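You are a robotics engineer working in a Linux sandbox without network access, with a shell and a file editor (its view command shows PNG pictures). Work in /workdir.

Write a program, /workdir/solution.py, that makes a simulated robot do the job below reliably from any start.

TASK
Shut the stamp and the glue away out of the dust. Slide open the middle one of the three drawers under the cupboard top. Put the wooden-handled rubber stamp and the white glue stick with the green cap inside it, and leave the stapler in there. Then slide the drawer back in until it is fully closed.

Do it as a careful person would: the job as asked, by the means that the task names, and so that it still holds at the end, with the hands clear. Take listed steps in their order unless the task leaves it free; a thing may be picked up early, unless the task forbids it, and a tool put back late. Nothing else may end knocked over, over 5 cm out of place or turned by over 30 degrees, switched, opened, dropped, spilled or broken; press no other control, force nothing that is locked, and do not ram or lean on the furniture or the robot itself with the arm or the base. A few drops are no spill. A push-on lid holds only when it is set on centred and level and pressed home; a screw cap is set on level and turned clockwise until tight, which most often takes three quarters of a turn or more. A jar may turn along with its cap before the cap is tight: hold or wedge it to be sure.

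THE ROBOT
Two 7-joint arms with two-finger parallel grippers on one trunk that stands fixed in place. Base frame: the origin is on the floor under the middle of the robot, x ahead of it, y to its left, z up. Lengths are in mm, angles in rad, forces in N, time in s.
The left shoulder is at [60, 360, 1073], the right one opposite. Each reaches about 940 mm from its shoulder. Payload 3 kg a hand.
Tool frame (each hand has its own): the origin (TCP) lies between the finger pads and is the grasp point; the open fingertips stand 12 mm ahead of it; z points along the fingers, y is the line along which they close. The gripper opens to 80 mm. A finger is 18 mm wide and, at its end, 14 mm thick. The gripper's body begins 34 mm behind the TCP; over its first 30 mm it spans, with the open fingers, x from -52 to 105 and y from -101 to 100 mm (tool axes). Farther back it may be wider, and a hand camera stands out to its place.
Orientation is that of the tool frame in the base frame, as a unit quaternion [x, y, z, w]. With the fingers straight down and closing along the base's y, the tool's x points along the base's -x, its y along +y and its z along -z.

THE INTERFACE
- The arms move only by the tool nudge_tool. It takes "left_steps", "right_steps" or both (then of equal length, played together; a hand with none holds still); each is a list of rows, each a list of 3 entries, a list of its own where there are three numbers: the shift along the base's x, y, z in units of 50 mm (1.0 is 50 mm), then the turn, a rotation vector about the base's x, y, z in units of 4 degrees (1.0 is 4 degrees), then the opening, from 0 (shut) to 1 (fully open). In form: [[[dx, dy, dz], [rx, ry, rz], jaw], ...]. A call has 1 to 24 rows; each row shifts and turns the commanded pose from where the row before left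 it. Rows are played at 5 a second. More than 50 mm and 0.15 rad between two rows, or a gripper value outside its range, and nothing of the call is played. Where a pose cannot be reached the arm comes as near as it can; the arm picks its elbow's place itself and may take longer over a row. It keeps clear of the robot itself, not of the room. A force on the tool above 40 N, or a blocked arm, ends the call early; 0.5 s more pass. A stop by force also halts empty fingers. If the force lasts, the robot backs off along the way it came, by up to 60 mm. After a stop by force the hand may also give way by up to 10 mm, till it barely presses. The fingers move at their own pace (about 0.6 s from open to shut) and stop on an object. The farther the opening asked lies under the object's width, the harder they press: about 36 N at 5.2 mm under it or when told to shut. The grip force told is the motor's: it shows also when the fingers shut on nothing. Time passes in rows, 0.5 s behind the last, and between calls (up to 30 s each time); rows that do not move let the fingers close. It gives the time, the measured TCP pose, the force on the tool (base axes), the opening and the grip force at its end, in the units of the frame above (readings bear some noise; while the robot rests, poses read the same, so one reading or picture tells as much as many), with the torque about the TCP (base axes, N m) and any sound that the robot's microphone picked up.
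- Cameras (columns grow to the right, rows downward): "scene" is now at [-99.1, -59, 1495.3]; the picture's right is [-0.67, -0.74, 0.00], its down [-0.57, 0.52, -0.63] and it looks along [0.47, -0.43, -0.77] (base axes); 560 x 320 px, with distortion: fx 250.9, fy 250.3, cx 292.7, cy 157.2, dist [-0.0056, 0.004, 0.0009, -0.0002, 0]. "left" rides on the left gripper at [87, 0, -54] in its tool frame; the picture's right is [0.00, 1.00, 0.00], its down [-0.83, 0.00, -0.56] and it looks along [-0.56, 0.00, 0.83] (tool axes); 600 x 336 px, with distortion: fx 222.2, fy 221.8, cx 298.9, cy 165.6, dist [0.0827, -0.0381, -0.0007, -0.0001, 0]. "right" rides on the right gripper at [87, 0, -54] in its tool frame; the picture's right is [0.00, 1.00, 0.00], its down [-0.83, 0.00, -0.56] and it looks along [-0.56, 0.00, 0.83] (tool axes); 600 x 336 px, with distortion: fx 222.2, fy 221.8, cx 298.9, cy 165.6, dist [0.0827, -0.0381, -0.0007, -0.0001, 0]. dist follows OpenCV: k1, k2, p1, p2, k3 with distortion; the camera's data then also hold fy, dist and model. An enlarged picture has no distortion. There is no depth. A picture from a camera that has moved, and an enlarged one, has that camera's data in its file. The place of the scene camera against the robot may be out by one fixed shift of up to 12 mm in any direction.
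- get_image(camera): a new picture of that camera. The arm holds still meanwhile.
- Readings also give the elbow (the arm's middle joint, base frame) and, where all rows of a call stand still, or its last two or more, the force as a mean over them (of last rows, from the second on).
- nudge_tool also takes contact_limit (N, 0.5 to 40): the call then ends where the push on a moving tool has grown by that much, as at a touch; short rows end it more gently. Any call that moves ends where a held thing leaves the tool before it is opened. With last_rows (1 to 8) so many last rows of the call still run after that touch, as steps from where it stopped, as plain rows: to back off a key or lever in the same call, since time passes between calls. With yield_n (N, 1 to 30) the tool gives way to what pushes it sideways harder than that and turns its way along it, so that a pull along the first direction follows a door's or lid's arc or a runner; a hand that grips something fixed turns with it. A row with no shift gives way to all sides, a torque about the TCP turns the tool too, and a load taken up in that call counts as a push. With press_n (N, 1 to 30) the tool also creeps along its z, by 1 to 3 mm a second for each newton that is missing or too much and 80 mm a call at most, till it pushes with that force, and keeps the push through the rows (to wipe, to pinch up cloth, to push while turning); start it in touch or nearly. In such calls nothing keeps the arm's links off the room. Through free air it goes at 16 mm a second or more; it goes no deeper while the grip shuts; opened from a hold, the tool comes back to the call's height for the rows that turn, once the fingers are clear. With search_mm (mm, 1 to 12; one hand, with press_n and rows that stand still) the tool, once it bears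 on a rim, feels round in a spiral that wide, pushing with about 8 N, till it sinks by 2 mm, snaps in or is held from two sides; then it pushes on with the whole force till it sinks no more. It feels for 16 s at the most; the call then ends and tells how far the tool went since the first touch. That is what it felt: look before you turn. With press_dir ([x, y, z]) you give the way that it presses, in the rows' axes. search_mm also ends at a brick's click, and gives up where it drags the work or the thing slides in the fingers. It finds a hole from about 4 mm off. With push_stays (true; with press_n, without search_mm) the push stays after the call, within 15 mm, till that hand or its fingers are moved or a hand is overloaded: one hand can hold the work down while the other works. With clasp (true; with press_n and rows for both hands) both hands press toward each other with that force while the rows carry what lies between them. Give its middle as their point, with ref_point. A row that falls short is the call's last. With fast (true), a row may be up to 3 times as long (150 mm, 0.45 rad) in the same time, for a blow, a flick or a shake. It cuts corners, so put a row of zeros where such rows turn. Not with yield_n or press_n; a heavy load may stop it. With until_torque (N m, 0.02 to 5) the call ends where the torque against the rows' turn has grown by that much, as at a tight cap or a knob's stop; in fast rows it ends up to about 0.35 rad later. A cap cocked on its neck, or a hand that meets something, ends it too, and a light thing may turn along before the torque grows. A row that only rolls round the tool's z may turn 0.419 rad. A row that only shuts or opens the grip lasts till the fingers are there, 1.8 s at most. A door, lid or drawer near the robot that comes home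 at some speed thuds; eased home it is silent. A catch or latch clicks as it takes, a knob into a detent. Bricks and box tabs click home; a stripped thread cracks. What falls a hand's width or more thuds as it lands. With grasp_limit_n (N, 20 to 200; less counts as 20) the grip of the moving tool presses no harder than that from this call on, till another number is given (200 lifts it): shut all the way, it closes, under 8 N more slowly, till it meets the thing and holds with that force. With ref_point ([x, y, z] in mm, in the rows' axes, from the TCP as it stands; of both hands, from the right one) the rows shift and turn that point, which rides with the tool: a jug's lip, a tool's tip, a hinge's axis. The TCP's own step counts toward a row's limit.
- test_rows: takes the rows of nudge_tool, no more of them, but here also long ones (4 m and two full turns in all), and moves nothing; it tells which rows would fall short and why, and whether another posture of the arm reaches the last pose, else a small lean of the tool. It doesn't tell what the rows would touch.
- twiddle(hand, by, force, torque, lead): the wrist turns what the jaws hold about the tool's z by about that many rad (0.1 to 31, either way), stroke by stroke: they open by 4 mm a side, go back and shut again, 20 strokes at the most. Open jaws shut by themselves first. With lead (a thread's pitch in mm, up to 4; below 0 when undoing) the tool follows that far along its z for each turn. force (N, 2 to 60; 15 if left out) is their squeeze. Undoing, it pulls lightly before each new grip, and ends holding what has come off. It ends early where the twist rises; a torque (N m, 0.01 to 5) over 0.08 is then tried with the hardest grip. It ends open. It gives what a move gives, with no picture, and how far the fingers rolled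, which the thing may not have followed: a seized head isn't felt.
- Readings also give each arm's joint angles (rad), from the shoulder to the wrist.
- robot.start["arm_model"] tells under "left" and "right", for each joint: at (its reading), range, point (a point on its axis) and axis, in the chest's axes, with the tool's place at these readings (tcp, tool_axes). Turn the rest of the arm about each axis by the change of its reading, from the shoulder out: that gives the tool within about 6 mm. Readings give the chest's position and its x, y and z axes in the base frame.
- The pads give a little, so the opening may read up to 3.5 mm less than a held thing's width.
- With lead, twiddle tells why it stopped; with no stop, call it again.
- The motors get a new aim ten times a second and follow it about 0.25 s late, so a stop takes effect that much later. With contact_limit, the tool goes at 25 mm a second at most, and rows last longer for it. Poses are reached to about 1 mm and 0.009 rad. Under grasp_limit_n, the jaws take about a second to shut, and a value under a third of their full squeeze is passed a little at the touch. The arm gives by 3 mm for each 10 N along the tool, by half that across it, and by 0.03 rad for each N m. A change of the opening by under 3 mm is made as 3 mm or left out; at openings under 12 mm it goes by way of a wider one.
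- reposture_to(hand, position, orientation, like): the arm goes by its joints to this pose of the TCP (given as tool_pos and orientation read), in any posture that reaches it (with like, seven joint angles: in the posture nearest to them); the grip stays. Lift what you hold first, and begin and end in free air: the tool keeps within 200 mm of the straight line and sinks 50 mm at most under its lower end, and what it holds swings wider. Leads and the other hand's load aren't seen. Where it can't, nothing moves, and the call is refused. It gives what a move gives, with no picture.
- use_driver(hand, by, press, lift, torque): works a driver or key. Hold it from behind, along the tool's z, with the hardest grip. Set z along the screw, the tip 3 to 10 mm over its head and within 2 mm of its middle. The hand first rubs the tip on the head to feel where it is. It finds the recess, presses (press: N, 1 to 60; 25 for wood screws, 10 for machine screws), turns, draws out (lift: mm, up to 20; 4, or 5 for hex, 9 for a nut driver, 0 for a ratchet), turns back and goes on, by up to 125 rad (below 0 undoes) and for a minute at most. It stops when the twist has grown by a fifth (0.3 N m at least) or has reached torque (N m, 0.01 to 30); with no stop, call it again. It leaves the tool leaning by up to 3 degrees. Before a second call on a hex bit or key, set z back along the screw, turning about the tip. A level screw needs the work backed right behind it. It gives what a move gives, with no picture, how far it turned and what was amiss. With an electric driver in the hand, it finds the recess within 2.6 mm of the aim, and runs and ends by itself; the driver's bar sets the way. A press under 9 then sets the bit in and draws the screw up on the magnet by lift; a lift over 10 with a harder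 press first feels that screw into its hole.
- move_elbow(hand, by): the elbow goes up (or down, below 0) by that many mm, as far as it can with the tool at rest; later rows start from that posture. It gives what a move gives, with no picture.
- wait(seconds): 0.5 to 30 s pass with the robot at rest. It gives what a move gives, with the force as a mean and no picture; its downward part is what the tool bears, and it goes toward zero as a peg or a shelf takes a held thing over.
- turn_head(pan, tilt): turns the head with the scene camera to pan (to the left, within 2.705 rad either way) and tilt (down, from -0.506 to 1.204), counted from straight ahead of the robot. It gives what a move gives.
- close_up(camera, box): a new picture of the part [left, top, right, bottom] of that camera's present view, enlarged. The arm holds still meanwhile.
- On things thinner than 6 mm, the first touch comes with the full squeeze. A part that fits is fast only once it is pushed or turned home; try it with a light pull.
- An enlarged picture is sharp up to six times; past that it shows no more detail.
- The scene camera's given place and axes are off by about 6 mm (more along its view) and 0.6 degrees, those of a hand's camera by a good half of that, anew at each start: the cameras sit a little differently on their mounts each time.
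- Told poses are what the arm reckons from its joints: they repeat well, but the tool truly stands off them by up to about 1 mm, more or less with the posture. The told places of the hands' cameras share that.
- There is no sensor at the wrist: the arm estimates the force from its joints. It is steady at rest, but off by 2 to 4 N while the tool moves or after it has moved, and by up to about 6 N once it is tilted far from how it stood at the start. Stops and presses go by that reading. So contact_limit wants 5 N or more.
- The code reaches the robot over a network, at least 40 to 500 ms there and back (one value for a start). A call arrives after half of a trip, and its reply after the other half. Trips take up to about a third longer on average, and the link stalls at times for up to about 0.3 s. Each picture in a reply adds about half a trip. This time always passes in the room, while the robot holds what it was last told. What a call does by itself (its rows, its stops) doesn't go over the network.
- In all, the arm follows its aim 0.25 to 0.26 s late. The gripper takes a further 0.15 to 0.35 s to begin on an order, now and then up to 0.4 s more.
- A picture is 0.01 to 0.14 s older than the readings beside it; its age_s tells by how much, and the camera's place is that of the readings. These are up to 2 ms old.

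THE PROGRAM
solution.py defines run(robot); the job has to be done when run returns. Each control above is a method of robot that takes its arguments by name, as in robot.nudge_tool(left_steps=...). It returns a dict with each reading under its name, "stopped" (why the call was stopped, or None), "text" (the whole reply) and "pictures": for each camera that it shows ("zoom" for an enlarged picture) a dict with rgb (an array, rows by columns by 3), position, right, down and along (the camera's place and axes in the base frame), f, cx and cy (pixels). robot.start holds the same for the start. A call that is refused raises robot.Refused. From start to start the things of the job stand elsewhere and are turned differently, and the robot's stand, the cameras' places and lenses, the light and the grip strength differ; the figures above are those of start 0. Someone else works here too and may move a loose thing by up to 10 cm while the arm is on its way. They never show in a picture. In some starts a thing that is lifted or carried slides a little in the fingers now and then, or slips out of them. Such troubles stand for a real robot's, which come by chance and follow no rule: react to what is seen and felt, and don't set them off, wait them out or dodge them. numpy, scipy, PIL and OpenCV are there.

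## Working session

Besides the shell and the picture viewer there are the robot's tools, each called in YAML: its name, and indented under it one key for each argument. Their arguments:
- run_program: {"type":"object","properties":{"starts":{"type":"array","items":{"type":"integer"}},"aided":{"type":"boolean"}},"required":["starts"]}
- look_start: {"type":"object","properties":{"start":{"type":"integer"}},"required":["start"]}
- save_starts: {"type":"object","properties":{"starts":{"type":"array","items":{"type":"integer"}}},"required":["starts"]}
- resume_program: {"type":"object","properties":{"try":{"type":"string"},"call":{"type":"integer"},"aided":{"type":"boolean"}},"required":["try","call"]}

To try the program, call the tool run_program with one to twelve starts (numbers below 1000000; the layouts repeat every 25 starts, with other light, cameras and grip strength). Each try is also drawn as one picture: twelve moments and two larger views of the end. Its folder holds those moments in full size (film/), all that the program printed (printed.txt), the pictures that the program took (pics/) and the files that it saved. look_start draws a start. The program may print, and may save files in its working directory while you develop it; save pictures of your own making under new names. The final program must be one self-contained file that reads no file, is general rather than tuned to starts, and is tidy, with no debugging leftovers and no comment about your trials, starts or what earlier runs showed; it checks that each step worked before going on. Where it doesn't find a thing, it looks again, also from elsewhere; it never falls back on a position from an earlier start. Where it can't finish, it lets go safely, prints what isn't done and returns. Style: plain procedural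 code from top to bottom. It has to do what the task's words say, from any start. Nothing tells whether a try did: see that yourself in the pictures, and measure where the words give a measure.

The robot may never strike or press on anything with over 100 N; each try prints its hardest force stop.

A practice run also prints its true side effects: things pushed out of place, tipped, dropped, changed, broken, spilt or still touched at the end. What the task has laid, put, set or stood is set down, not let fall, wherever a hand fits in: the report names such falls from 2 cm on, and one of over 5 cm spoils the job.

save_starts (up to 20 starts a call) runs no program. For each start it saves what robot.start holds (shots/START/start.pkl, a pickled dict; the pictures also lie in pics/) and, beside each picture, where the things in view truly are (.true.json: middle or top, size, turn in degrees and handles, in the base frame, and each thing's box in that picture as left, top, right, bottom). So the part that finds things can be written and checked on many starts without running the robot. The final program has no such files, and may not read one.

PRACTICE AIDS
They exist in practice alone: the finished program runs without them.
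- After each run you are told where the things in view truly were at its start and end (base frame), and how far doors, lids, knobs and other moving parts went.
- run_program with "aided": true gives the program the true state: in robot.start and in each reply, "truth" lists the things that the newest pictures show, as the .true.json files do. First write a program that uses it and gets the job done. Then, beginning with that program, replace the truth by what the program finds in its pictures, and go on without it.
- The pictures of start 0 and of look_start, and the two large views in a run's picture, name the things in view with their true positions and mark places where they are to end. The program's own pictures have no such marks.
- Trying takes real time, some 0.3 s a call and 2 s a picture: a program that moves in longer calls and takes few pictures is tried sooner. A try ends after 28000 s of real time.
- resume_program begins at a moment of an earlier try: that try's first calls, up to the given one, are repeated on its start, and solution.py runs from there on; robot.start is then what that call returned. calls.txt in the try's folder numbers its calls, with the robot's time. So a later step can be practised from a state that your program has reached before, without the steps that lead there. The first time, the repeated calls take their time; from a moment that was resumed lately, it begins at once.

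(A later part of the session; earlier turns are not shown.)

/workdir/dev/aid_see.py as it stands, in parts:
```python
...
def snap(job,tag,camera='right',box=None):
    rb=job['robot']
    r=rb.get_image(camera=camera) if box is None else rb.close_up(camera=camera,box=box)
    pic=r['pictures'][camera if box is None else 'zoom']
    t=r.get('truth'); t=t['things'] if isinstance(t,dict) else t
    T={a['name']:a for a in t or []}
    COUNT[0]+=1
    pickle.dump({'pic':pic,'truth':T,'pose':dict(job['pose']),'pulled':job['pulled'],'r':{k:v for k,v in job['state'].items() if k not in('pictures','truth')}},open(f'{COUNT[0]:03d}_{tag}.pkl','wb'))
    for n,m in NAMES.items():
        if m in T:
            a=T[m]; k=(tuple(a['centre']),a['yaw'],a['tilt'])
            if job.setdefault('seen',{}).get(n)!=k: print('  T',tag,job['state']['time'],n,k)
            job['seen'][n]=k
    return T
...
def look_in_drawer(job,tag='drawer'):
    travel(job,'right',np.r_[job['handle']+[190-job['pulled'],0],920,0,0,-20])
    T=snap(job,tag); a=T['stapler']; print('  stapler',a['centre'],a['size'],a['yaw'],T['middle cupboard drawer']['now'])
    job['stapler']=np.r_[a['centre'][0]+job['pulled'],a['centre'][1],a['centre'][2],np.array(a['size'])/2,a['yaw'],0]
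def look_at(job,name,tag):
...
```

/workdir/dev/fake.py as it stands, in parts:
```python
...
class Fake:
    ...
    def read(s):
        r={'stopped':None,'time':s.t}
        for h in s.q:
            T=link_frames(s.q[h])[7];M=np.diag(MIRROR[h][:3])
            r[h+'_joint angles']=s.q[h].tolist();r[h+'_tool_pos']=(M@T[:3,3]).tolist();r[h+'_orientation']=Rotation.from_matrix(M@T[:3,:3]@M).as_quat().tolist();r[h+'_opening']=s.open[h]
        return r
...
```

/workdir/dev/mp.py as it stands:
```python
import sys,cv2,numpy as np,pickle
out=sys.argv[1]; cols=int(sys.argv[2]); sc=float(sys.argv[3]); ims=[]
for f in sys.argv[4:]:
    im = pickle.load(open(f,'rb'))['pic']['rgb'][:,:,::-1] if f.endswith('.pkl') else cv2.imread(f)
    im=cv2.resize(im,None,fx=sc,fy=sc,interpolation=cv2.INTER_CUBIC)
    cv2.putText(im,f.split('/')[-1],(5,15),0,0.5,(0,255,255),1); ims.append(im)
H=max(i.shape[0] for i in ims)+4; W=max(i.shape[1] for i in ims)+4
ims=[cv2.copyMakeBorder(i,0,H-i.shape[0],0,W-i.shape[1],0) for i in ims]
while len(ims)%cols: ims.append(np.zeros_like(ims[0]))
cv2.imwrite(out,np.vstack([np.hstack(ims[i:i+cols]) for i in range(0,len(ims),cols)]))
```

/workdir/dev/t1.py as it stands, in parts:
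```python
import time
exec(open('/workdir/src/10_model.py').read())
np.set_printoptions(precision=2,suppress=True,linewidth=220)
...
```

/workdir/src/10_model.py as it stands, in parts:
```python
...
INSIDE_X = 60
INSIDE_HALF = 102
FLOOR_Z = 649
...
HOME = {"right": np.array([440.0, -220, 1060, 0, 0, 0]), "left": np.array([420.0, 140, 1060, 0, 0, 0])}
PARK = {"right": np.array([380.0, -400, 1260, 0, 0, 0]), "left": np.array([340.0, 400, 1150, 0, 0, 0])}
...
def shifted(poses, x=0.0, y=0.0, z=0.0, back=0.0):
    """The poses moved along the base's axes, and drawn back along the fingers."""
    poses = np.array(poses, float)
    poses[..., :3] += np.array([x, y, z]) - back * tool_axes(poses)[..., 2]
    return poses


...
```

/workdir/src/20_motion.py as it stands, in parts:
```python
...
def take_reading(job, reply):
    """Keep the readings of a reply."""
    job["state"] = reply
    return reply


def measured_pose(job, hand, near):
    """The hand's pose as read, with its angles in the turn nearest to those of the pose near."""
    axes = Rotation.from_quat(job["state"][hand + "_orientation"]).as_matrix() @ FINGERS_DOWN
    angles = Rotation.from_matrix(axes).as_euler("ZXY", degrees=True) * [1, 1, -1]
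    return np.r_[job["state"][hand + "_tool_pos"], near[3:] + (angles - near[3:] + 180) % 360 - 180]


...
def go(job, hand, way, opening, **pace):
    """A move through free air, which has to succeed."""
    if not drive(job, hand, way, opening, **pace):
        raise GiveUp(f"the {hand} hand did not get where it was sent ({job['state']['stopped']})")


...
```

View /workdir/dev/m0.png

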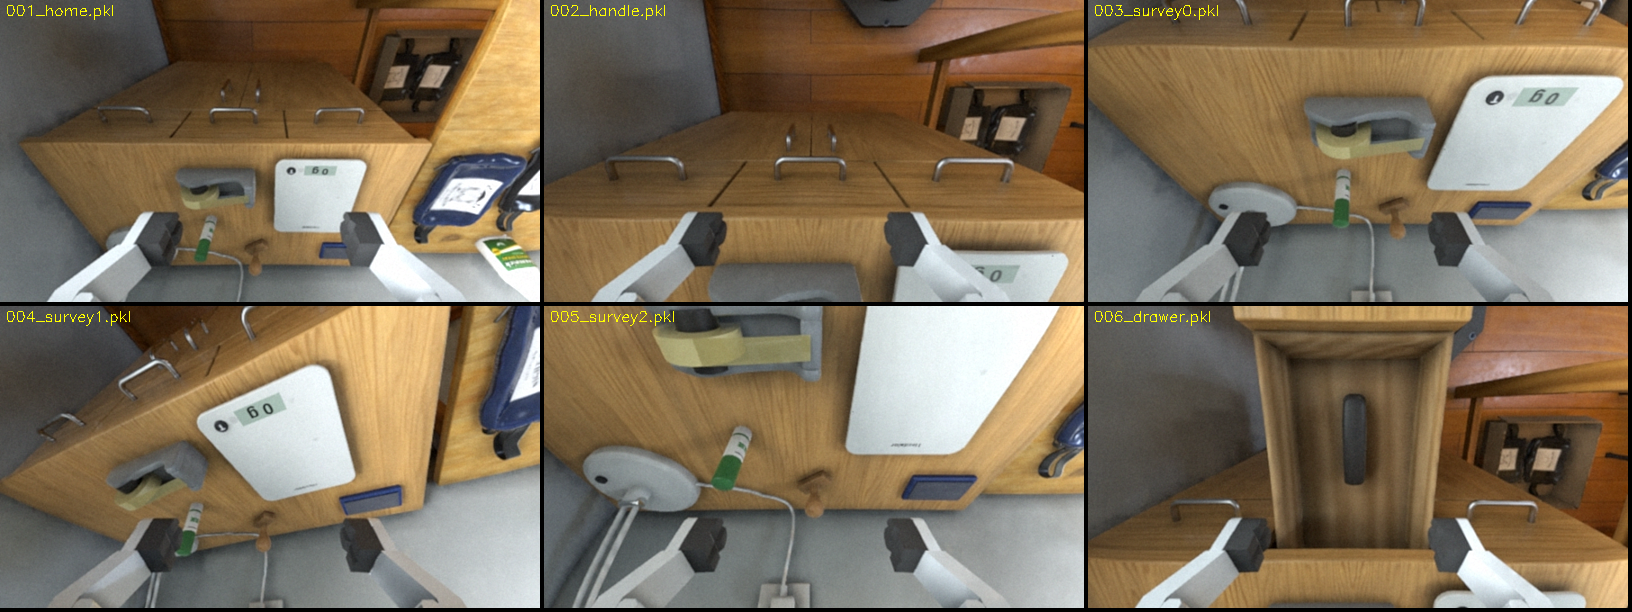

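View /workdir/runs/009_start0/film.png

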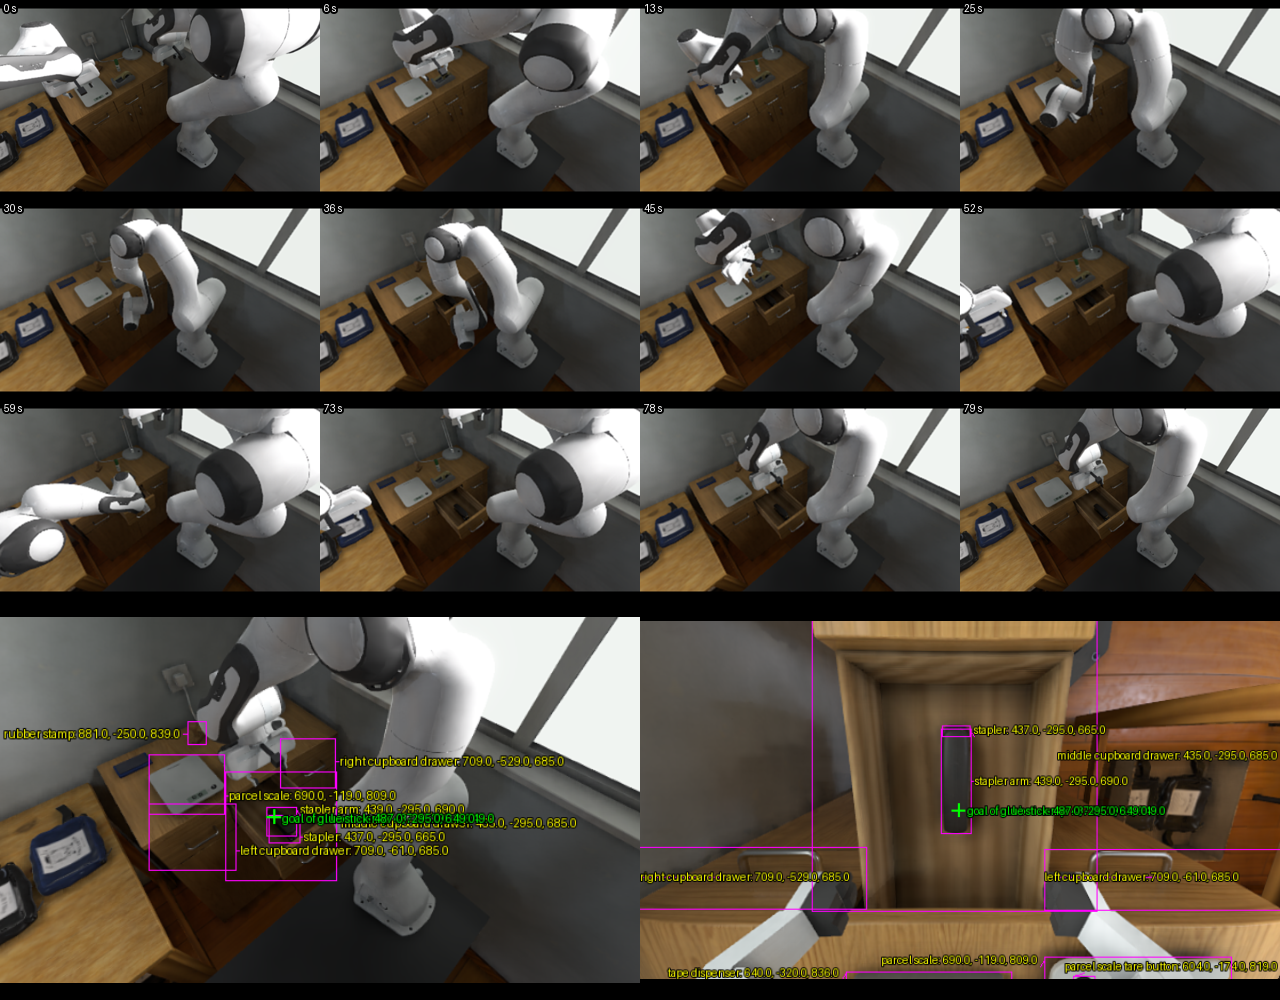

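```bash
cd /workdir; python3 - <<'EOF'
s=open('dev/aid_see.py').read()
s=s.replace(""",T['middle cupboard drawer']['now'])""",")")
s=s.replace("""a['centre'][2],np.array(a['size'])/2,a['yaw'],0]""","""679,75,19,30,a['yaw'],0]""")
s=s.replace("T={a['name']:a for a in t or []}","T={}\n    for a in t or []: T.setdefault(a['name'],{}).update(a)")
open('dev/aid_see.py','w').write(s)
s=open('src/10_model.py').read()
s=s.replace("INSIDE_HALF = 102","INSIDE_HALF = 99")
open('src/10_model.py','w').write(s)
EOF
cat src/10_model.py src/20_motion.py src/40_plan.py dev/aid_see.py dev/aid_run.py > solution.py; python3 -c "import solution"
```

```text
(no output)
```

run_program:
  starts: [0,1]
  aided: true

```text
start 0: the program ran to its end; ended at 184 s after 86 calls; force stops 0; side effects: none; picture: runs/010_start0/film.png
truly, at the start (base frame, mm): middle cupboard drawer middle [711.0, -295.0, 685.0], slid to 0.0 (shut 0.0, open 290.0); rubber stamp middle [881.0, -250.0, 839.0], turned 127.0 degrees; glue stick middle [771.0, -355.0, 848.0], turned -155.0 degrees; parcel scale tare button middle [604.0, -174.0, 819.0], slid to -0.0 (shut 0.0, open 2.0); parcel scale middle [690.0, -119.0, 809.0], turned -90.0 degrees; tape dispenser middle [640.0, -320.0, 836.0], turned -90.0 degrees; left cupboard drawer middle [709.0, -61.0, 685.0], slid to 0.0 (shut 0.0, open 290.0)
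truly, at the end (base frame, mm): middle cupboard drawer middle [569.0, -295.0, 685.0], slid to 141.8 (shut 0.0, open 290.0); rubber stamp middle [576.0, -235.0, 688.0], turned -81.0 degrees; glue stick middle [562.0, -347.0, 697.0], turned -155.0 degrees; parcel scale tare button middle [604.0, -174.0, 819.0], slid to -0.0 (shut 0.0, open 2.0); tape dispenser middle [640.0, -320.0, 836.0], turned -90.0 degrees; parcel scale middle [690.0, -119.0, 809.0], turned -90.0 degrees; stapler arm middle [573.0, -295.0, 690.0], turned to -0.0 degrees (shut 0.0, open 9.0); stapler middle [572.0, -295.0, 665.0], turned 0.0 degrees
truly, parts that move: middle cupboard drawer slides from 0 (shut) to 290 (open) mm: 0 at the start, 0 to 277.9 on the way, 141.8 at the end; parcel scale tare button slides from 0 (shut) to 2 (open) mm: -0 at the start, -0 to -0 on the way, -0 at the end; left cupboard drawer slides from 0 (shut) to 290 (open) mm: 0 at the start, 0 to 0 on the way, 0 at the end; right cupboard drawer slides from 0 (shut) to 290 (open) mm: 0 at the start, 0 to 0 on the way, 0 at the end; desk lamp switch slides from 0 (shut) to 2 (open) mm: -0 at the start, -0 to -0 on the way, -0 at the end; left cupboard door turns from 0 (shut) to 90 (open) degrees: 0 at the start, 0 to 0 on the way, 0 at the end; right cupboard door turns from 0 (shut) to 90 (open) degrees: 0 at the start, 0 to 0 on the way, 0 at the end; stapler arm turns from 0 (shut) to 9 (open) degrees: -0 at the start, -0 to -0 on the way, -0 at the end
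  T home 5.8 stamp ((881.0, -250.0, 839.0), 127.0, 0)
  T home 5.8 glue ((771.0, -355.0, 848.0), -155.0, 0)
pulled 278.0
  stapler [437.0, -295.0, 665.0] [150.0, 38.0, 32.0] 0.0
plan glue [ 771. -355.  877.  105.    0.    0.] [ 428. -347.  726.  105.    0.    0.] 19.0 31.868091583251953 0
  grip 23.9
  T glue_up 94.6 glue ((771.0, -354.0, 948.0), -155.0, 0)
  T glue_over 98.4 glue ((427.0, -347.0, 948.0), -155.0, 0)
  T glue_low 102.2 glue ((427.0, -347.0, 712.0), -155.0, 0)
  STOP 105.5 right [428.0, -347.0, 720.0, 105.0, 0.0, 0.0] stopped in row 12 (right hand): the force on the tool changed by as much as was asked; the commanded pose now lies on the row's line, as far along as the tool got
  down 0.2999999999999545 stopped in row 12 (right hand): the force on the tool changed by as much as was asked; the commanded pose now lies on the row's line, as far along as the tool got 23.9
  T glue_free 107.3 glue ((427.0, -347.0, 697.0), -155.0, 0)
plan stamp [ 881. -250.  863.  120.    0.  -30.] [ 428. -235.  712.  -90.    0.  -30.] 5.1964874267578125 36.662841796875 0
  grip 29.9
  T stamp_held 127.5 stamp ((882.0, -249.0, 839.0), 127.0, 1)
  T stamp_up 129.9 stamp ((881.0, -250.0, 931.0), 129.0, 4)
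  T stamp_over 138.3 stamp ((435.0, -237.0, 925.0), -80.0, 10)
  T stamp_low 142.2 stamp ((435.0, -236.0, 690.0), -81.0, 10)
  STOP 143.6 right [428.0, -235.0, 706.0, -90.0, 0.0, -30.0] stopped in row 3 (right hand): the force on the tool changed by as much as was asked; the commanded pose now lies on the row's line, as far along as the tool got
  down 14.700000000000045 stopped in row 3 (right hand): the force on the tool changed by as much as was asked; the commanded pose now lies on the row's line, as far along as the tool got 29.0
  T stamp_free 145.4 stamp ((441.0, -235.0, 688.0), -81.0, 1)
  T stamp_left 148.6 stamp ((442.0, -235.0, 688.0), -81.0, 0)
  stapler [437.0, -295.0, 665.0] [150.0, 38.0, 32.0] 0.0
GIVEUP the right hand cannot reach the handle

start 1: the program ran to its end; ended at 254 s after 96 calls; force stops 0; side effects: none; picture: runs/010_start1/film.png
truly, at the start (base frame, mm): middle cupboard drawer middle [711.0, -295.0, 685.0], slid to 0.0 (shut 0.0, open 290.0); rubber stamp middle [727.0, -386.0, 839.0], turned 16.0 degrees; glue stick middle [848.0, -301.0, 848.0], turned 29.0 degrees; parcel scale tare button middle [604.0, -80.0, 819.0], slid to -0.0 (shut 0.0, open 2.0); parcel scale middle [690.0, -25.0, 809.0], turned -90.0 degrees; tape dispenser middle [640.0, -320.0, 836.0], turned -90.0 degrees
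truly, at the end (base frame, mm): middle cupboard drawer middle [711.0, -295.0, 685.0], slid to 0.1 (shut 0.0, open 290.0); rubber stamp middle [703.0, -355.0, 688.0], turned -14.0 degrees; glue stick middle [704.0, -235.0, 697.0], turned 133.0 degrees; parcel scale tare button middle [604.0, -80.0, 819.0], slid to -0.0 (shut 0.0, open 2.0); tape dispenser middle [640.0, -320.0, 836.0], turned -90.0 degrees; parcel scale middle [690.0, -25.0, 809.0], turned -90.0 degrees
truly, parts that move: middle cupboard drawer slides from 0 (shut) to 290 (open) mm: 0 at the start, 0 to 276.6 on the way, 0.1 at the end; parcel scale tare button slides from 0 (shut) to 2 (open) mm: -0 at the start, -0 to -0 on the way, -0 at the end; left cupboard drawer slides from 0 (shut) to 290 (open) mm: 0 at the start, 0 to 0 on the way, 0 at the end; right cupboard drawer slides from 0 (shut) to 290 (open) mm: 0 at the start, 0 to 0 on the way, 0 at the end; desk lamp switch slides from 0 (shut) to 2 (open) mm: -0 at the start, -0 to -0 on the way, -0 at the end; left cupboard door turns from 0 (shut) to 90 (open) degrees: 0 at the start, 0 to 0 on the way, 0 at the end; right cupboard door turns from 0 (shut) to 90 (open) degrees: 0 at the start, 0 to 0 on the way, 0 at the end; stapler arm turns from 0 (shut) to 9 (open) degrees: -0 at the start, -0 to -0 on the way, -0 at the end
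  T home 7.3 stamp ((727.0, -386.0, 839.0), 16.0, 0)
  T home 7.3 glue ((848.0, -301.0, 848.0), 29.0, 0)
pulled 278.0
  stapler [439.0, -295.0, 665.0] [150.0, 38.0, 32.0] 0.0
plan stamp [ 727. -386.  863.  135.    0.  -10.] [ 428. -355.  712.  105.    0.  -10.] 11.805713653564453 23.033401489257812 0
  grip 29.9
  T stamp_up 114.7 stamp ((728.0, -385.0, 939.0), 16.0, 0)
  T stamp_over 119.1 stamp ((428.0, -355.0, 939.0), -14.0, 0)
  T stamp_low 123.9 stamp ((428.0, -355.0, 704.0), -14.0, 0)
  STOP 128.3 right [428.0, -355.0, 706.0, 105.0, 0.0, -10.0] stopped in row 13 (right hand): the force on the tool changed by as much as was asked; the commanded pose now lies on the row's line, as far along as the tool got
  down -0.6000000000000227 stopped in row 13 (right hand): the force on the tool changed by as much as was asked; the commanded pose now lies on the row's line, as far along as the tool got 29.9
  T stamp_free 130.5 stamp ((428.0, -355.0, 688.0), -14.0, 0)
plan glue [ 848. -301.  877.    0.    0.   10.] [ 428. -235.  726.  105.    0.   10.] 19.0 60.0 0
  grip 24.0
  T glue_held 154.3 glue ((848.0, -301.0, 849.0), 28.0, 0)
  T glue_up 157.4 glue ((848.0, -301.0, 949.0), 28.0, 0)
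  T glue_over 162.7 glue ((429.0, -235.0, 949.0), 133.0, 0)
  T glue_low 167.5 glue ((429.0, -235.0, 713.0), 133.0, 0)
  STOP 171.8 right [428.0, -235.0, 720.0, 105.0, 0.0, 10.0] stopped in row 13 (right hand): the force on the tool changed by as much as was asked; the commanded pose now lies on the row's line, as far along as the tool got
  down 0.2999999999999545 stopped in row 13 (right hand): the force on the tool changed by as much as was asked; the commanded pose now lies on the row's line, as far along as the tool got 24.0
  T glue_free 173.8 glue ((429.0, -235.0, 697.0), 133.0, 0)
  stapler [439.0, -295.0, 665.0] [150.0, 38.0, 32.0] 0.0
  SOUND 241.3 ['heard: thud']
GIVEUP the right hand did not get where it was sent (None)
```

```bash
cd /workdir; tail -12 runs/010_start0/moves.txt | cut -c1-220; echo; tail -32 runs/010_start1/moves.txt | cut -c1-220; python3 dev/mp.py dev/m0.png 4 0.7 runs/010_start0/0{07,08,09,10,11,12,13,14,15,16,17,18,19,20,21,22,23,24,25}*.pkl
```

```text
148.6 right aim [428.0, -235.0, 963.0, -90.0, 0.0, -30.0] at [427.7, -235.1, 963.2] F [-0.8, -0.5, -0.8] open 48.1 q [-1.068, -0.819, 1.168, 2.683, 1.314, 1.388, 0.833] stop None 
152.9 right aim [441.0, -295.0, 920.0, 0.0, 0.0, -20.0] at [440.1, -295.9, 920.1] F [-1.7, 0.5, -0.8] open 80.0 q [-1.361, -0.569, 1.504, 2.47, 0.618, 1.206, -0.344] stop None 
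156.3 right aim [380.0, -400.0, 1260.0, 0.0, 0.0, 0.0] at [379.0, -401.6, 1259.6] F [0.0, 0.0, -0.8] open 80.0 q [-1.03, -0.899, 0.515, 2.215, 0.403, 1.742, -0.616] stop None 
158.8 left aim [420.0, 140.0, 1060.0, 0.0, 0.0, 0.0] at [419.6, 139.6, 1059.7] F [-0.7, 0.8, -0.4] open 80.0 q [0.63, -0.367, -0.075, 2.487, -0.035, 1.021, 0.578] stop None 
163.3 left aim [292.0, -245.0, 801.0, -90.0, 0.0, 0.0] at [292.3, -246.1, 800.8] F [-0.1, 0.2, 1.2] open 49.9 q [1.038, 0.698, 0.176, 1.806, -0.19, 0.653, -0.244] stop None 
165.3 left aim [292.0, -245.0, 766.0, -90.0, 0.0, 0.0] at [292.0, -246.0, 765.6] F [-1.2, 0.5, -0.7] open 49.9 q [1.047, 0.771, 0.164, 1.784, -0.206, 0.602, -0.232] stop None 
167.3 left aim [292.0, -245.0, 766.0, -90.0, 0.0, 0.0] at [292.4, -245.9, 765.7] F [0.3, 0.5, -1.2] open 17.9 q [1.045, 0.771, 0.166, 1.784, -0.206, 0.604, -0.236] stop None 
172.6 left aim [430.0, -245.0, 766.0, -90.0, 0.0, 0.0] at [428.2, -246.0, 765.7] F [-4.0, -0.6, 1.4] open 17.9 q [0.908, 0.925, 0.143, 1.478, -0.171, 0.754, -0.452] stop None 
174.4 left aim [430.0, -245.0, 766.0, -90.0, 0.0, 0.0] at [430.1, -246.0, 765.6] F [-0.1, 1.4, -1.2] open 49.9 q [0.906, 0.927, 0.143, 1.473, -0.171, 0.756, -0.454] stop None 
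179.1 left aim [420.0, 140.0, 1060.0, 0.0, 0.0, 0.0] at [419.8, 139.5, 1060.0] F [-2.4, 0.2, -1.0] open 49.9 q [0.618, -0.37, -0.065, 2.491, -0.026, 1.018, 0.574] stop None 
181.5 left aim [340.0, 400.0, 1150.0, 0.0, 0.0, 0.0] at [339.1, 399.6, 1149.7] F [0.6, -0.2, 0.3] open 80.0 q [0.347, -0.977, -0.349, 2.618, -0.284, 1.471, 0.176] stop None 
184.1 right aim [440.0, -220.0, 1060.0, 0.0, 0.0, 0.0] at [439.2, -221.2, 1059.2] F [-2.1, -0.2, 0.1] open 80.0 q [-0.913, -0.986, 1.061, 2.473, 0.833, 1.389, -0.328] stop None 

140.6 right aim [440.0, -220.0, 1060.0, 0.0, 0.0, 0.0] at [440.0, -220.9, 1061.0] F [0.7, -1.5, 0.0] open 79.9 q [-0.67, -0.717, 0.918, 2.499, 0.595, 1.196, -0.126] stop None 
145.9 right aim [831.5, -301.0, 970.6, 0.0, 0.0, 10.0] at [831.9, -301.4, 971.0] F [0.0, 0.9, 0.3] open 76.0 q [-2.508, -0.922, 2.283, 1.269, 0.738, 1.08, -0.255] stop None 
148.6 right aim [840.2, -301.0, 921.3, 0.0, 0.0, 10.0] at [840.1, -301.4, 921.5] F [0.4, 0.0, 0.2] open 76.0 q [-2.536, -1.007, 2.313, 1.243, 0.785, 1.026, -0.267] stop None 
151.2 right aim [848.0, -301.0, 877.0, 0.0, 0.0, 10.0] at [847.8, -301.7, 877.5] F [-0.4, -0.1, -0.5] open 76.0 q [-2.571, -1.093, 2.342, 1.189, 0.822, 0.988, -0.271] stop None 
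154.3 right aim [848.0, -301.0, 877.0, 0.0, 0.0, 10.0] at [847.8, -301.7, 877.6] F [-0.3, -0.1, -0.6] open 24.0 q [-2.571, -1.093, 2.342, 1.19, 0.822, 0.986, -0.271] stop None 
157.4 right aim [848.0, -301.0, 977.0, 0.0, 0.0, 10.0] at [848.0, -301.4, 977.8] F [1.0, -0.5, -1.2] open 24.0 q [-2.548, -0.986, 2.255, 1.143, 0.775, 1.148, -0.239] stop None 
162.7 right aim [428.0, -235.0, 977.0, 105.0, 0.0, 10.0] at [428.4, -235.1, 977.6] F [0.8, 0.0, 0.9] open 24.0 q [-2.051, 0.506, 2.281, 2.702, -0.288, 0.796, -1.333] stop None 
167.5 right aim [428.0, -235.0, 741.0, 105.0, 0.0, 10.0] at [428.6, -234.7, 742.6] F [0.4, 0.5, -0.2] open 24.0 q [-0.305, 0.485, 0.429, 2.67, -0.405, 0.061, -1.346] stop None 
171.8 right aim [428.0, -235.0, 720.0, 105.0, 0.0, 10.0] at [429.3, -234.7, 726.3] F [0.8, 0.1, 1.6] open 24.0 q [-0.239, 0.536, 0.361, 2.644, -0.421, 0.024, -1.335] stop stopped in row 13 (right hand): the force on the 
173.8 right aim [429.3, -234.7, 726.3, 104.9, 0.0, 10.0] at [429.3, -234.7, 726.3] F [0.8, 0.2, 1.2] open 42.0 q [-0.239, 0.536, 0.36, 2.644, -0.421, 0.024, -1.333] stop None 
178.1 right aim [428.0, -235.0, 977.0, 105.0, 0.0, 10.0] at [427.8, -235.1, 977.8] F [-0.5, 0.6, -0.8] open 42.0 q [-2.018, 0.524, 2.248, 2.698, -0.318, 0.808, -1.309] stop None 
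184.1 right aim [441.0, -295.0, 920.0, 0.0, 0.0, -20.0] at [440.5, -294.7, 920.1] F [1.5, -0.8, 0.3] open 80.0 q [-2.164, 0.065, 2.311, 2.51, 0.009, 1.023, 0.15] stop None 
188.5 right aim [380.0, -400.0, 1260.0, 0.0, 0.0, 0.0] at [379.4, -400.6, 1259.5] F [2.2, -0.8, -1.0] open 80.0 q [-2.339, 0.913, 2.613, 2.211, -0.417, 1.751, 0.38] stop None 
191.3 left aim [420.0, 140.0, 1060.0, 0.0, 0.0, 0.0] at [419.7, 139.6, 1059.0] F [0.5, -0.3, 1.4] open 80.0 q [0.742, -0.37, -0.182, 2.485, -0.08, 1.025, 0.616] stop None 
196.2 left aim [292.0, -295.0, 801.0, -90.0, 0.0, 0.0] at [292.8, -295.8, 799.7] F [1.1, -1.4, 1.2] open 50.0 q [1.134, 0.813, 0.112, 1.581, -0.119, 0.752, -0.272] stop None 
198.6 left aim [292.0, -295.0, 766.0, -90.0, 0.0, 0.0] at [292.8, -294.6, 764.9] F [1.3, -1.0, 0.2] open 50.0 q [1.136, 0.881, 0.106, 1.562, -0.127, 0.707, -0.269] stop None 
200.7 left aim [292.0, -295.0, 766.0, -90.0, 0.0, 0.0] at [293.3, -294.7, 764.8] F [2.7, -0.8, 0.2] open 18.0 q [1.136, 0.881, 0.106, 1.56, -0.127, 0.705, -0.269] stop None 
206.3 left aim [430.0, -295.0, 766.0, -90.0, 0.0, 0.0] at [429.0, -294.7, 765.0] F [-2.5, 3.6, 1.5] open 18.0 q [1.005, 1.065, 0.077, 1.201, -0.087, 0.881, -0.473] stop None 
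209.4 left aim [430.0, -295.0, 766.0, -90.0, 0.0, 0.0] at [429.0, -294.7, 765.0] F [0.4, -0.4, -0.2] open 50.0 q [1.005, 1.065, 0.077, 1.203, -0.089, 0.88, -0.473] stop None 
214.4 left aim [420.0, 140.0, 1060.0, 0.0, 0.0, 0.0] at [419.6, 139.9, 1058.5] F [1.3, -1.6, 0.2] open 50.0 q [0.731, -0.374, -0.175, 2.491, -0.072, 1.021, 0.607] stop None 
217.3 left aim [340.0, 400.0, 1150.0, 0.0, 0.0, 0.0] at [339.9, 399.4, 1149.3] F [1.2, -0.9, 0.9] open 80.0 q [0.442, -1.002, -0.408, 2.611, -0.342, 1.497, 0.244] stop None 
220.1 right aim [440.0, -220.0, 1060.0, 0.0, 0.0, 0.0] at [439.2, -220.4, 1058.8] F [0.5, -1.1, -0.1] open 80.0 q [-2.042, 0.552, 2.449, 2.524, -0.386, 1.094, 0.67] stop None 
226.0 right aim [404.0, -158.6, 844.3, 90.0, -47.3, -30.0] at [403.0, -158.7, 842.6] F [1.5, 0.5, -1.0] open 30.4 q [-1.384, -0.295, 2.225, 2.653, -1.281, 0.745, 0.7] stop None 
228.3 right aim [365.5, -280.0, 716.0, 90.0, -65.0, -30.0] at [364.4, -280.8, 713.7] F [0.1, 1.1, -0.7] open 30.4 q [-1.395, -0.984, 2.45, 2.651, -1.595, 0.59, 1.695] stop None 
230.5 right aim [389.0, -295.0, 705.0, 90.0, -65.0, -30.0] at [388.2, -295.3, 703.2] F [-0.6, 1.1, -1.4] open 30.4 q [-1.454, -1.065, 2.431, 2.594, -1.689, 0.555, 1.763] stop None 
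232.7 right aim [389.0, -295.0, 705.0, 90.0, -65.0, -30.0] at [388.6, -295.1, 704.9] F [0.5, 0.6, 7.9] open 9.8 q [-1.45, -1.063, 2.429, 2.597, -1.686, 0.559, 1.756] stop None 
238.6 right aim [529.0, -295.0, 705.0, 90.0, -65.0, -30.0] at [526.1, -295.3, 705.1] F [-2.7, -0.9, 4.1] open 9.8 q [-1.703, -1.19, 2.295, 2.288, -1.857, 0.449, 1.686] stop None 
241.3 right aim [537.0, -295.0, 705.0, 90.0, -65.0, -30.0] at [530.2, -295.1, 705.2] F [-13.3, -1.2, 6.9] open 9.8 q [-1.712, -1.196, 2.292, 2.276, -1.857, 0.442, 1.679] stop None 
244.2 right aim [530.2, -295.1, 705.2, 90.3, -64.9, -30.4] at [530.2, -295.1, 705.2] F [1.2, -0.7, -3.0] open 29.9 q [-1.71, -1.196, 2.292, 2.278, -1.855, 0.442, 1.677] stop None 
245.8 right aim [506.7, -280.0, 716.2, 90.3, -64.9, -30.4] at [512.1, -280.5, 714.0] F [1.6, 0.2, -2.8] open 29.9 q [-1.646, -1.15, 2.286, 2.334, -1.803, 0.449, 1.644] stop None 
251.8 right aim [475.0, -191.6, 1033.8, 39.4, 0.0, -13.1] at [480.7, -190.7, 1033.3] F [0.9, -0.4, 0.1] open 29.9 q [-1.881, 0.169, 2.314, 2.264, -0.188, 1.222, -0.145] stop None 
254.1 right aim [440.0, -220.0, 1060.0, 0.0, 0.0, 0.0] at [446.1, -220.0, 1059.1] F [1.4, 0.1, 0.4] open 29.9 q [-2.108, 0.508, 2.499, 2.515, -0.339, 1.065, 0.628] stop None 
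```

View /workdir/dev/m0.png

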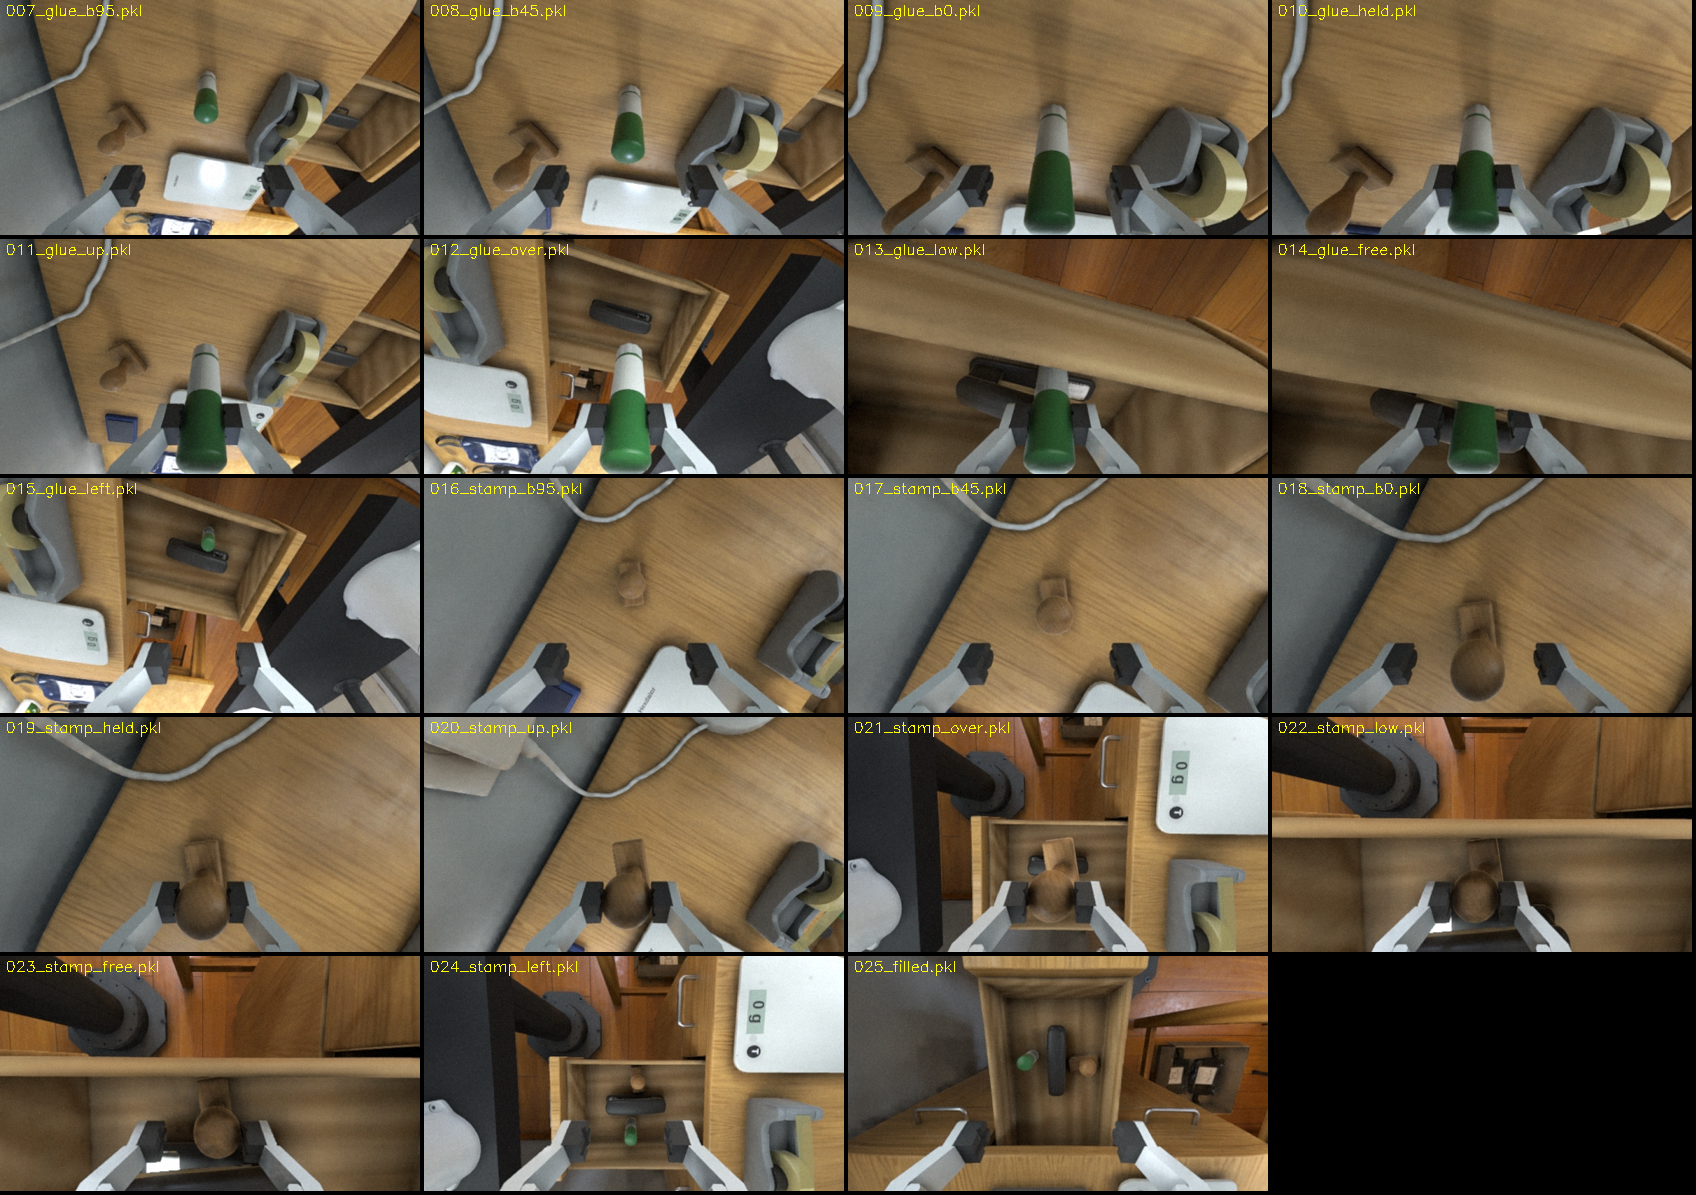

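```bash
cd /workdir; cat > dev/e5.py <<'EOF'
def run(robot):
    job={'robot':robot,'state':robot.start,'pose':{},'pulled':0,'stapler':None,'clutter':[],'place':{}}
    for hand in ('left','right'): job['pose'][hand]=measured_pose(job,hand,np.zeros(6))
    def show(r): 
        take_reading(job,r);print(r['time'],r['right_tool_pos'],r['right_joint angles'],r['right_elbow'],r['stopped'],r['text'].split('\n')[0][:200])
    go(job,'left',[PARK['left']],80);go(job,'right',[HOME['right']],80)
    show(job['state'])
    show(robot.move_elbow(hand='right',by=100))
    show(robot.move_elbow(hand='right',by=100))
    show(robot.move_elbow(hand='right',by=-40))
    show(robot.move_elbow(hand='right',by=100))
    show(robot.move_elbow(hand='right',by=-60))
    q=[0.35,-0.42,0,2.53,0,1.03,0.35]
    show(robot.reposture_to(hand='right',position=HOME['right'][:3].tolist(),orientation=[0,1,0,0],like=q))
    show(robot.reposture_to(hand='right',position=HOME['right'][:3].tolist(),orientation=[0,1,0,0],like=q))
    show(robot.reposture_to(hand='right',position=HOME['right'][:3].tolist(),orientation=[0,1,0,0],like=[0.1,-0.42,0.25,2.53,0.1,1.03,0.3]))
    go(job,'right',[shifted(HOME['right'],x=50)],80);show(job['state'])
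EOF
cat src/10_model.py src/20_motion.py src/40_plan.py dev/aid_see.py dev/e5.py > solution.py
```

```text
(no output)
```

run_program:
  starts: [0]
  aided: true

```text
start 0: the program ran to its end; ended at 19 s after 11 calls; force stops 0; side effects: none; picture: runs/011_start0/film.png
truly, at the start (base frame, mm): middle cupboard drawer middle [711.0, -295.0, 685.0], slid to 0.0 (shut 0.0, open 290.0); rubber stamp middle [881.0, -250.0, 839.0], turned 127.0 degrees; glue stick middle [771.0, -355.0, 848.0], turned -155.0 degrees; parcel scale tare button middle [604.0, -174.0, 819.0], slid to -0.0 (shut 0.0, open 2.0); parcel scale middle [690.0, -119.0, 809.0], turned -90.0 degrees; tape dispenser middle [640.0, -320.0, 836.0], turned -90.0 degrees; left cupboard drawer middle [709.0, -61.0, 685.0], slid to 0.0 (shut 0.0, open 290.0)
truly, at the end (base frame, mm): middle cupboard drawer middle [711.0, -295.0, 685.0], slid to 0.0 (shut 0.0, open 290.0); rubber stamp middle [881.0, -250.0, 839.0], turned 127.0 degrees; glue stick middle [771.0, -355.0, 848.0], turned -155.0 degrees; parcel scale tare button middle [604.0, -174.0, 819.0], slid to -0.0 (shut 0.0, open 2.0); tape dispenser middle [640.0, -320.0, 836.0], turned -90.0 degrees; parcel scale middle [690.0, -119.0, 809.0], turned -90.0 degrees
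truly, parts that move: middle cupboard drawer slides from 0 (shut) to 290 (open) mm: 0 at the start, 0 to 0 on the way, 0 at the end; parcel scale tare button slides from 0 (shut) to 2 (open) mm: -0 at the start, -0 to -0 on the way, -0 at the end; left cupboard drawer slides from 0 (shut) to 290 (open) mm: 0 at the start, 0 to 0 on the way, 0 at the end
6.0 [440.1, -219.9, 1060.1] [-0.169, -0.48, 0.49, 2.529, 0.251, 1.056, 0.147] [-13.0, -308.1, 1387.0] None time: 6.0
7.2 [440.2, -220.2, 1059.9] [0.045, -0.442, 0.291, 2.534, 0.143, 1.035, 0.237] [-3.9, -339.0, 1393.1] None time: 7.2
8.1 [440.1, -220.0, 1060.1] [0.045, -0.442, 0.291, 2.534, 0.143, 1.037, 0.236] [-4.1, -338.9, 1392.0] None time: 8.1
9.8 [440.1, -219.7, 1060.1] [-0.597, -0.661, 0.864, 2.508, 0.534, 1.161, -0.084] [-30.0, -223.1, 1355.3] None time: 9.8
11.4 [440.1, -220.1, 1060.0] [-0.063, -0.457, 0.393, 2.532, 0.197, 1.044, 0.194] [-8.9, -324.0, 1390.0] None time: 11.4
13.1 [440.1, -219.7, 1060.2] [-0.737, -0.775, 0.965, 2.492, 0.656, 1.236, -0.183] [-33.0, -184.1, 1332.0] None time: 13.1
15.7 [440.1, -219.9, 1059.6] [0.337, -0.422, 0.014, 2.538, 0.012, 1.026, 0.344] [9.1, -376.8, 1395.2] None time: 15.7
16.5 [440.1, -219.8, 1059.8] [0.335, -0.422, 0.016, 2.538, 0.012, 1.026, 0.344] [8.0, -377.0, 1395.0] None time: 16.5
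17.8 [439.9, -219.4, 1059.9] [0.127, -0.431, 0.213, 2.536, 0.11, 1.031, 0.265] [-0.9, -349.8, 1394.0] None time: 17.8
18.8 [490.2, -219.9, 1060.6] [0.098, -0.278, 0.208, 2.396, 0.065, 1.019, 0.265] [50.1, -344.0, 1399.0] None time: 18.8
```

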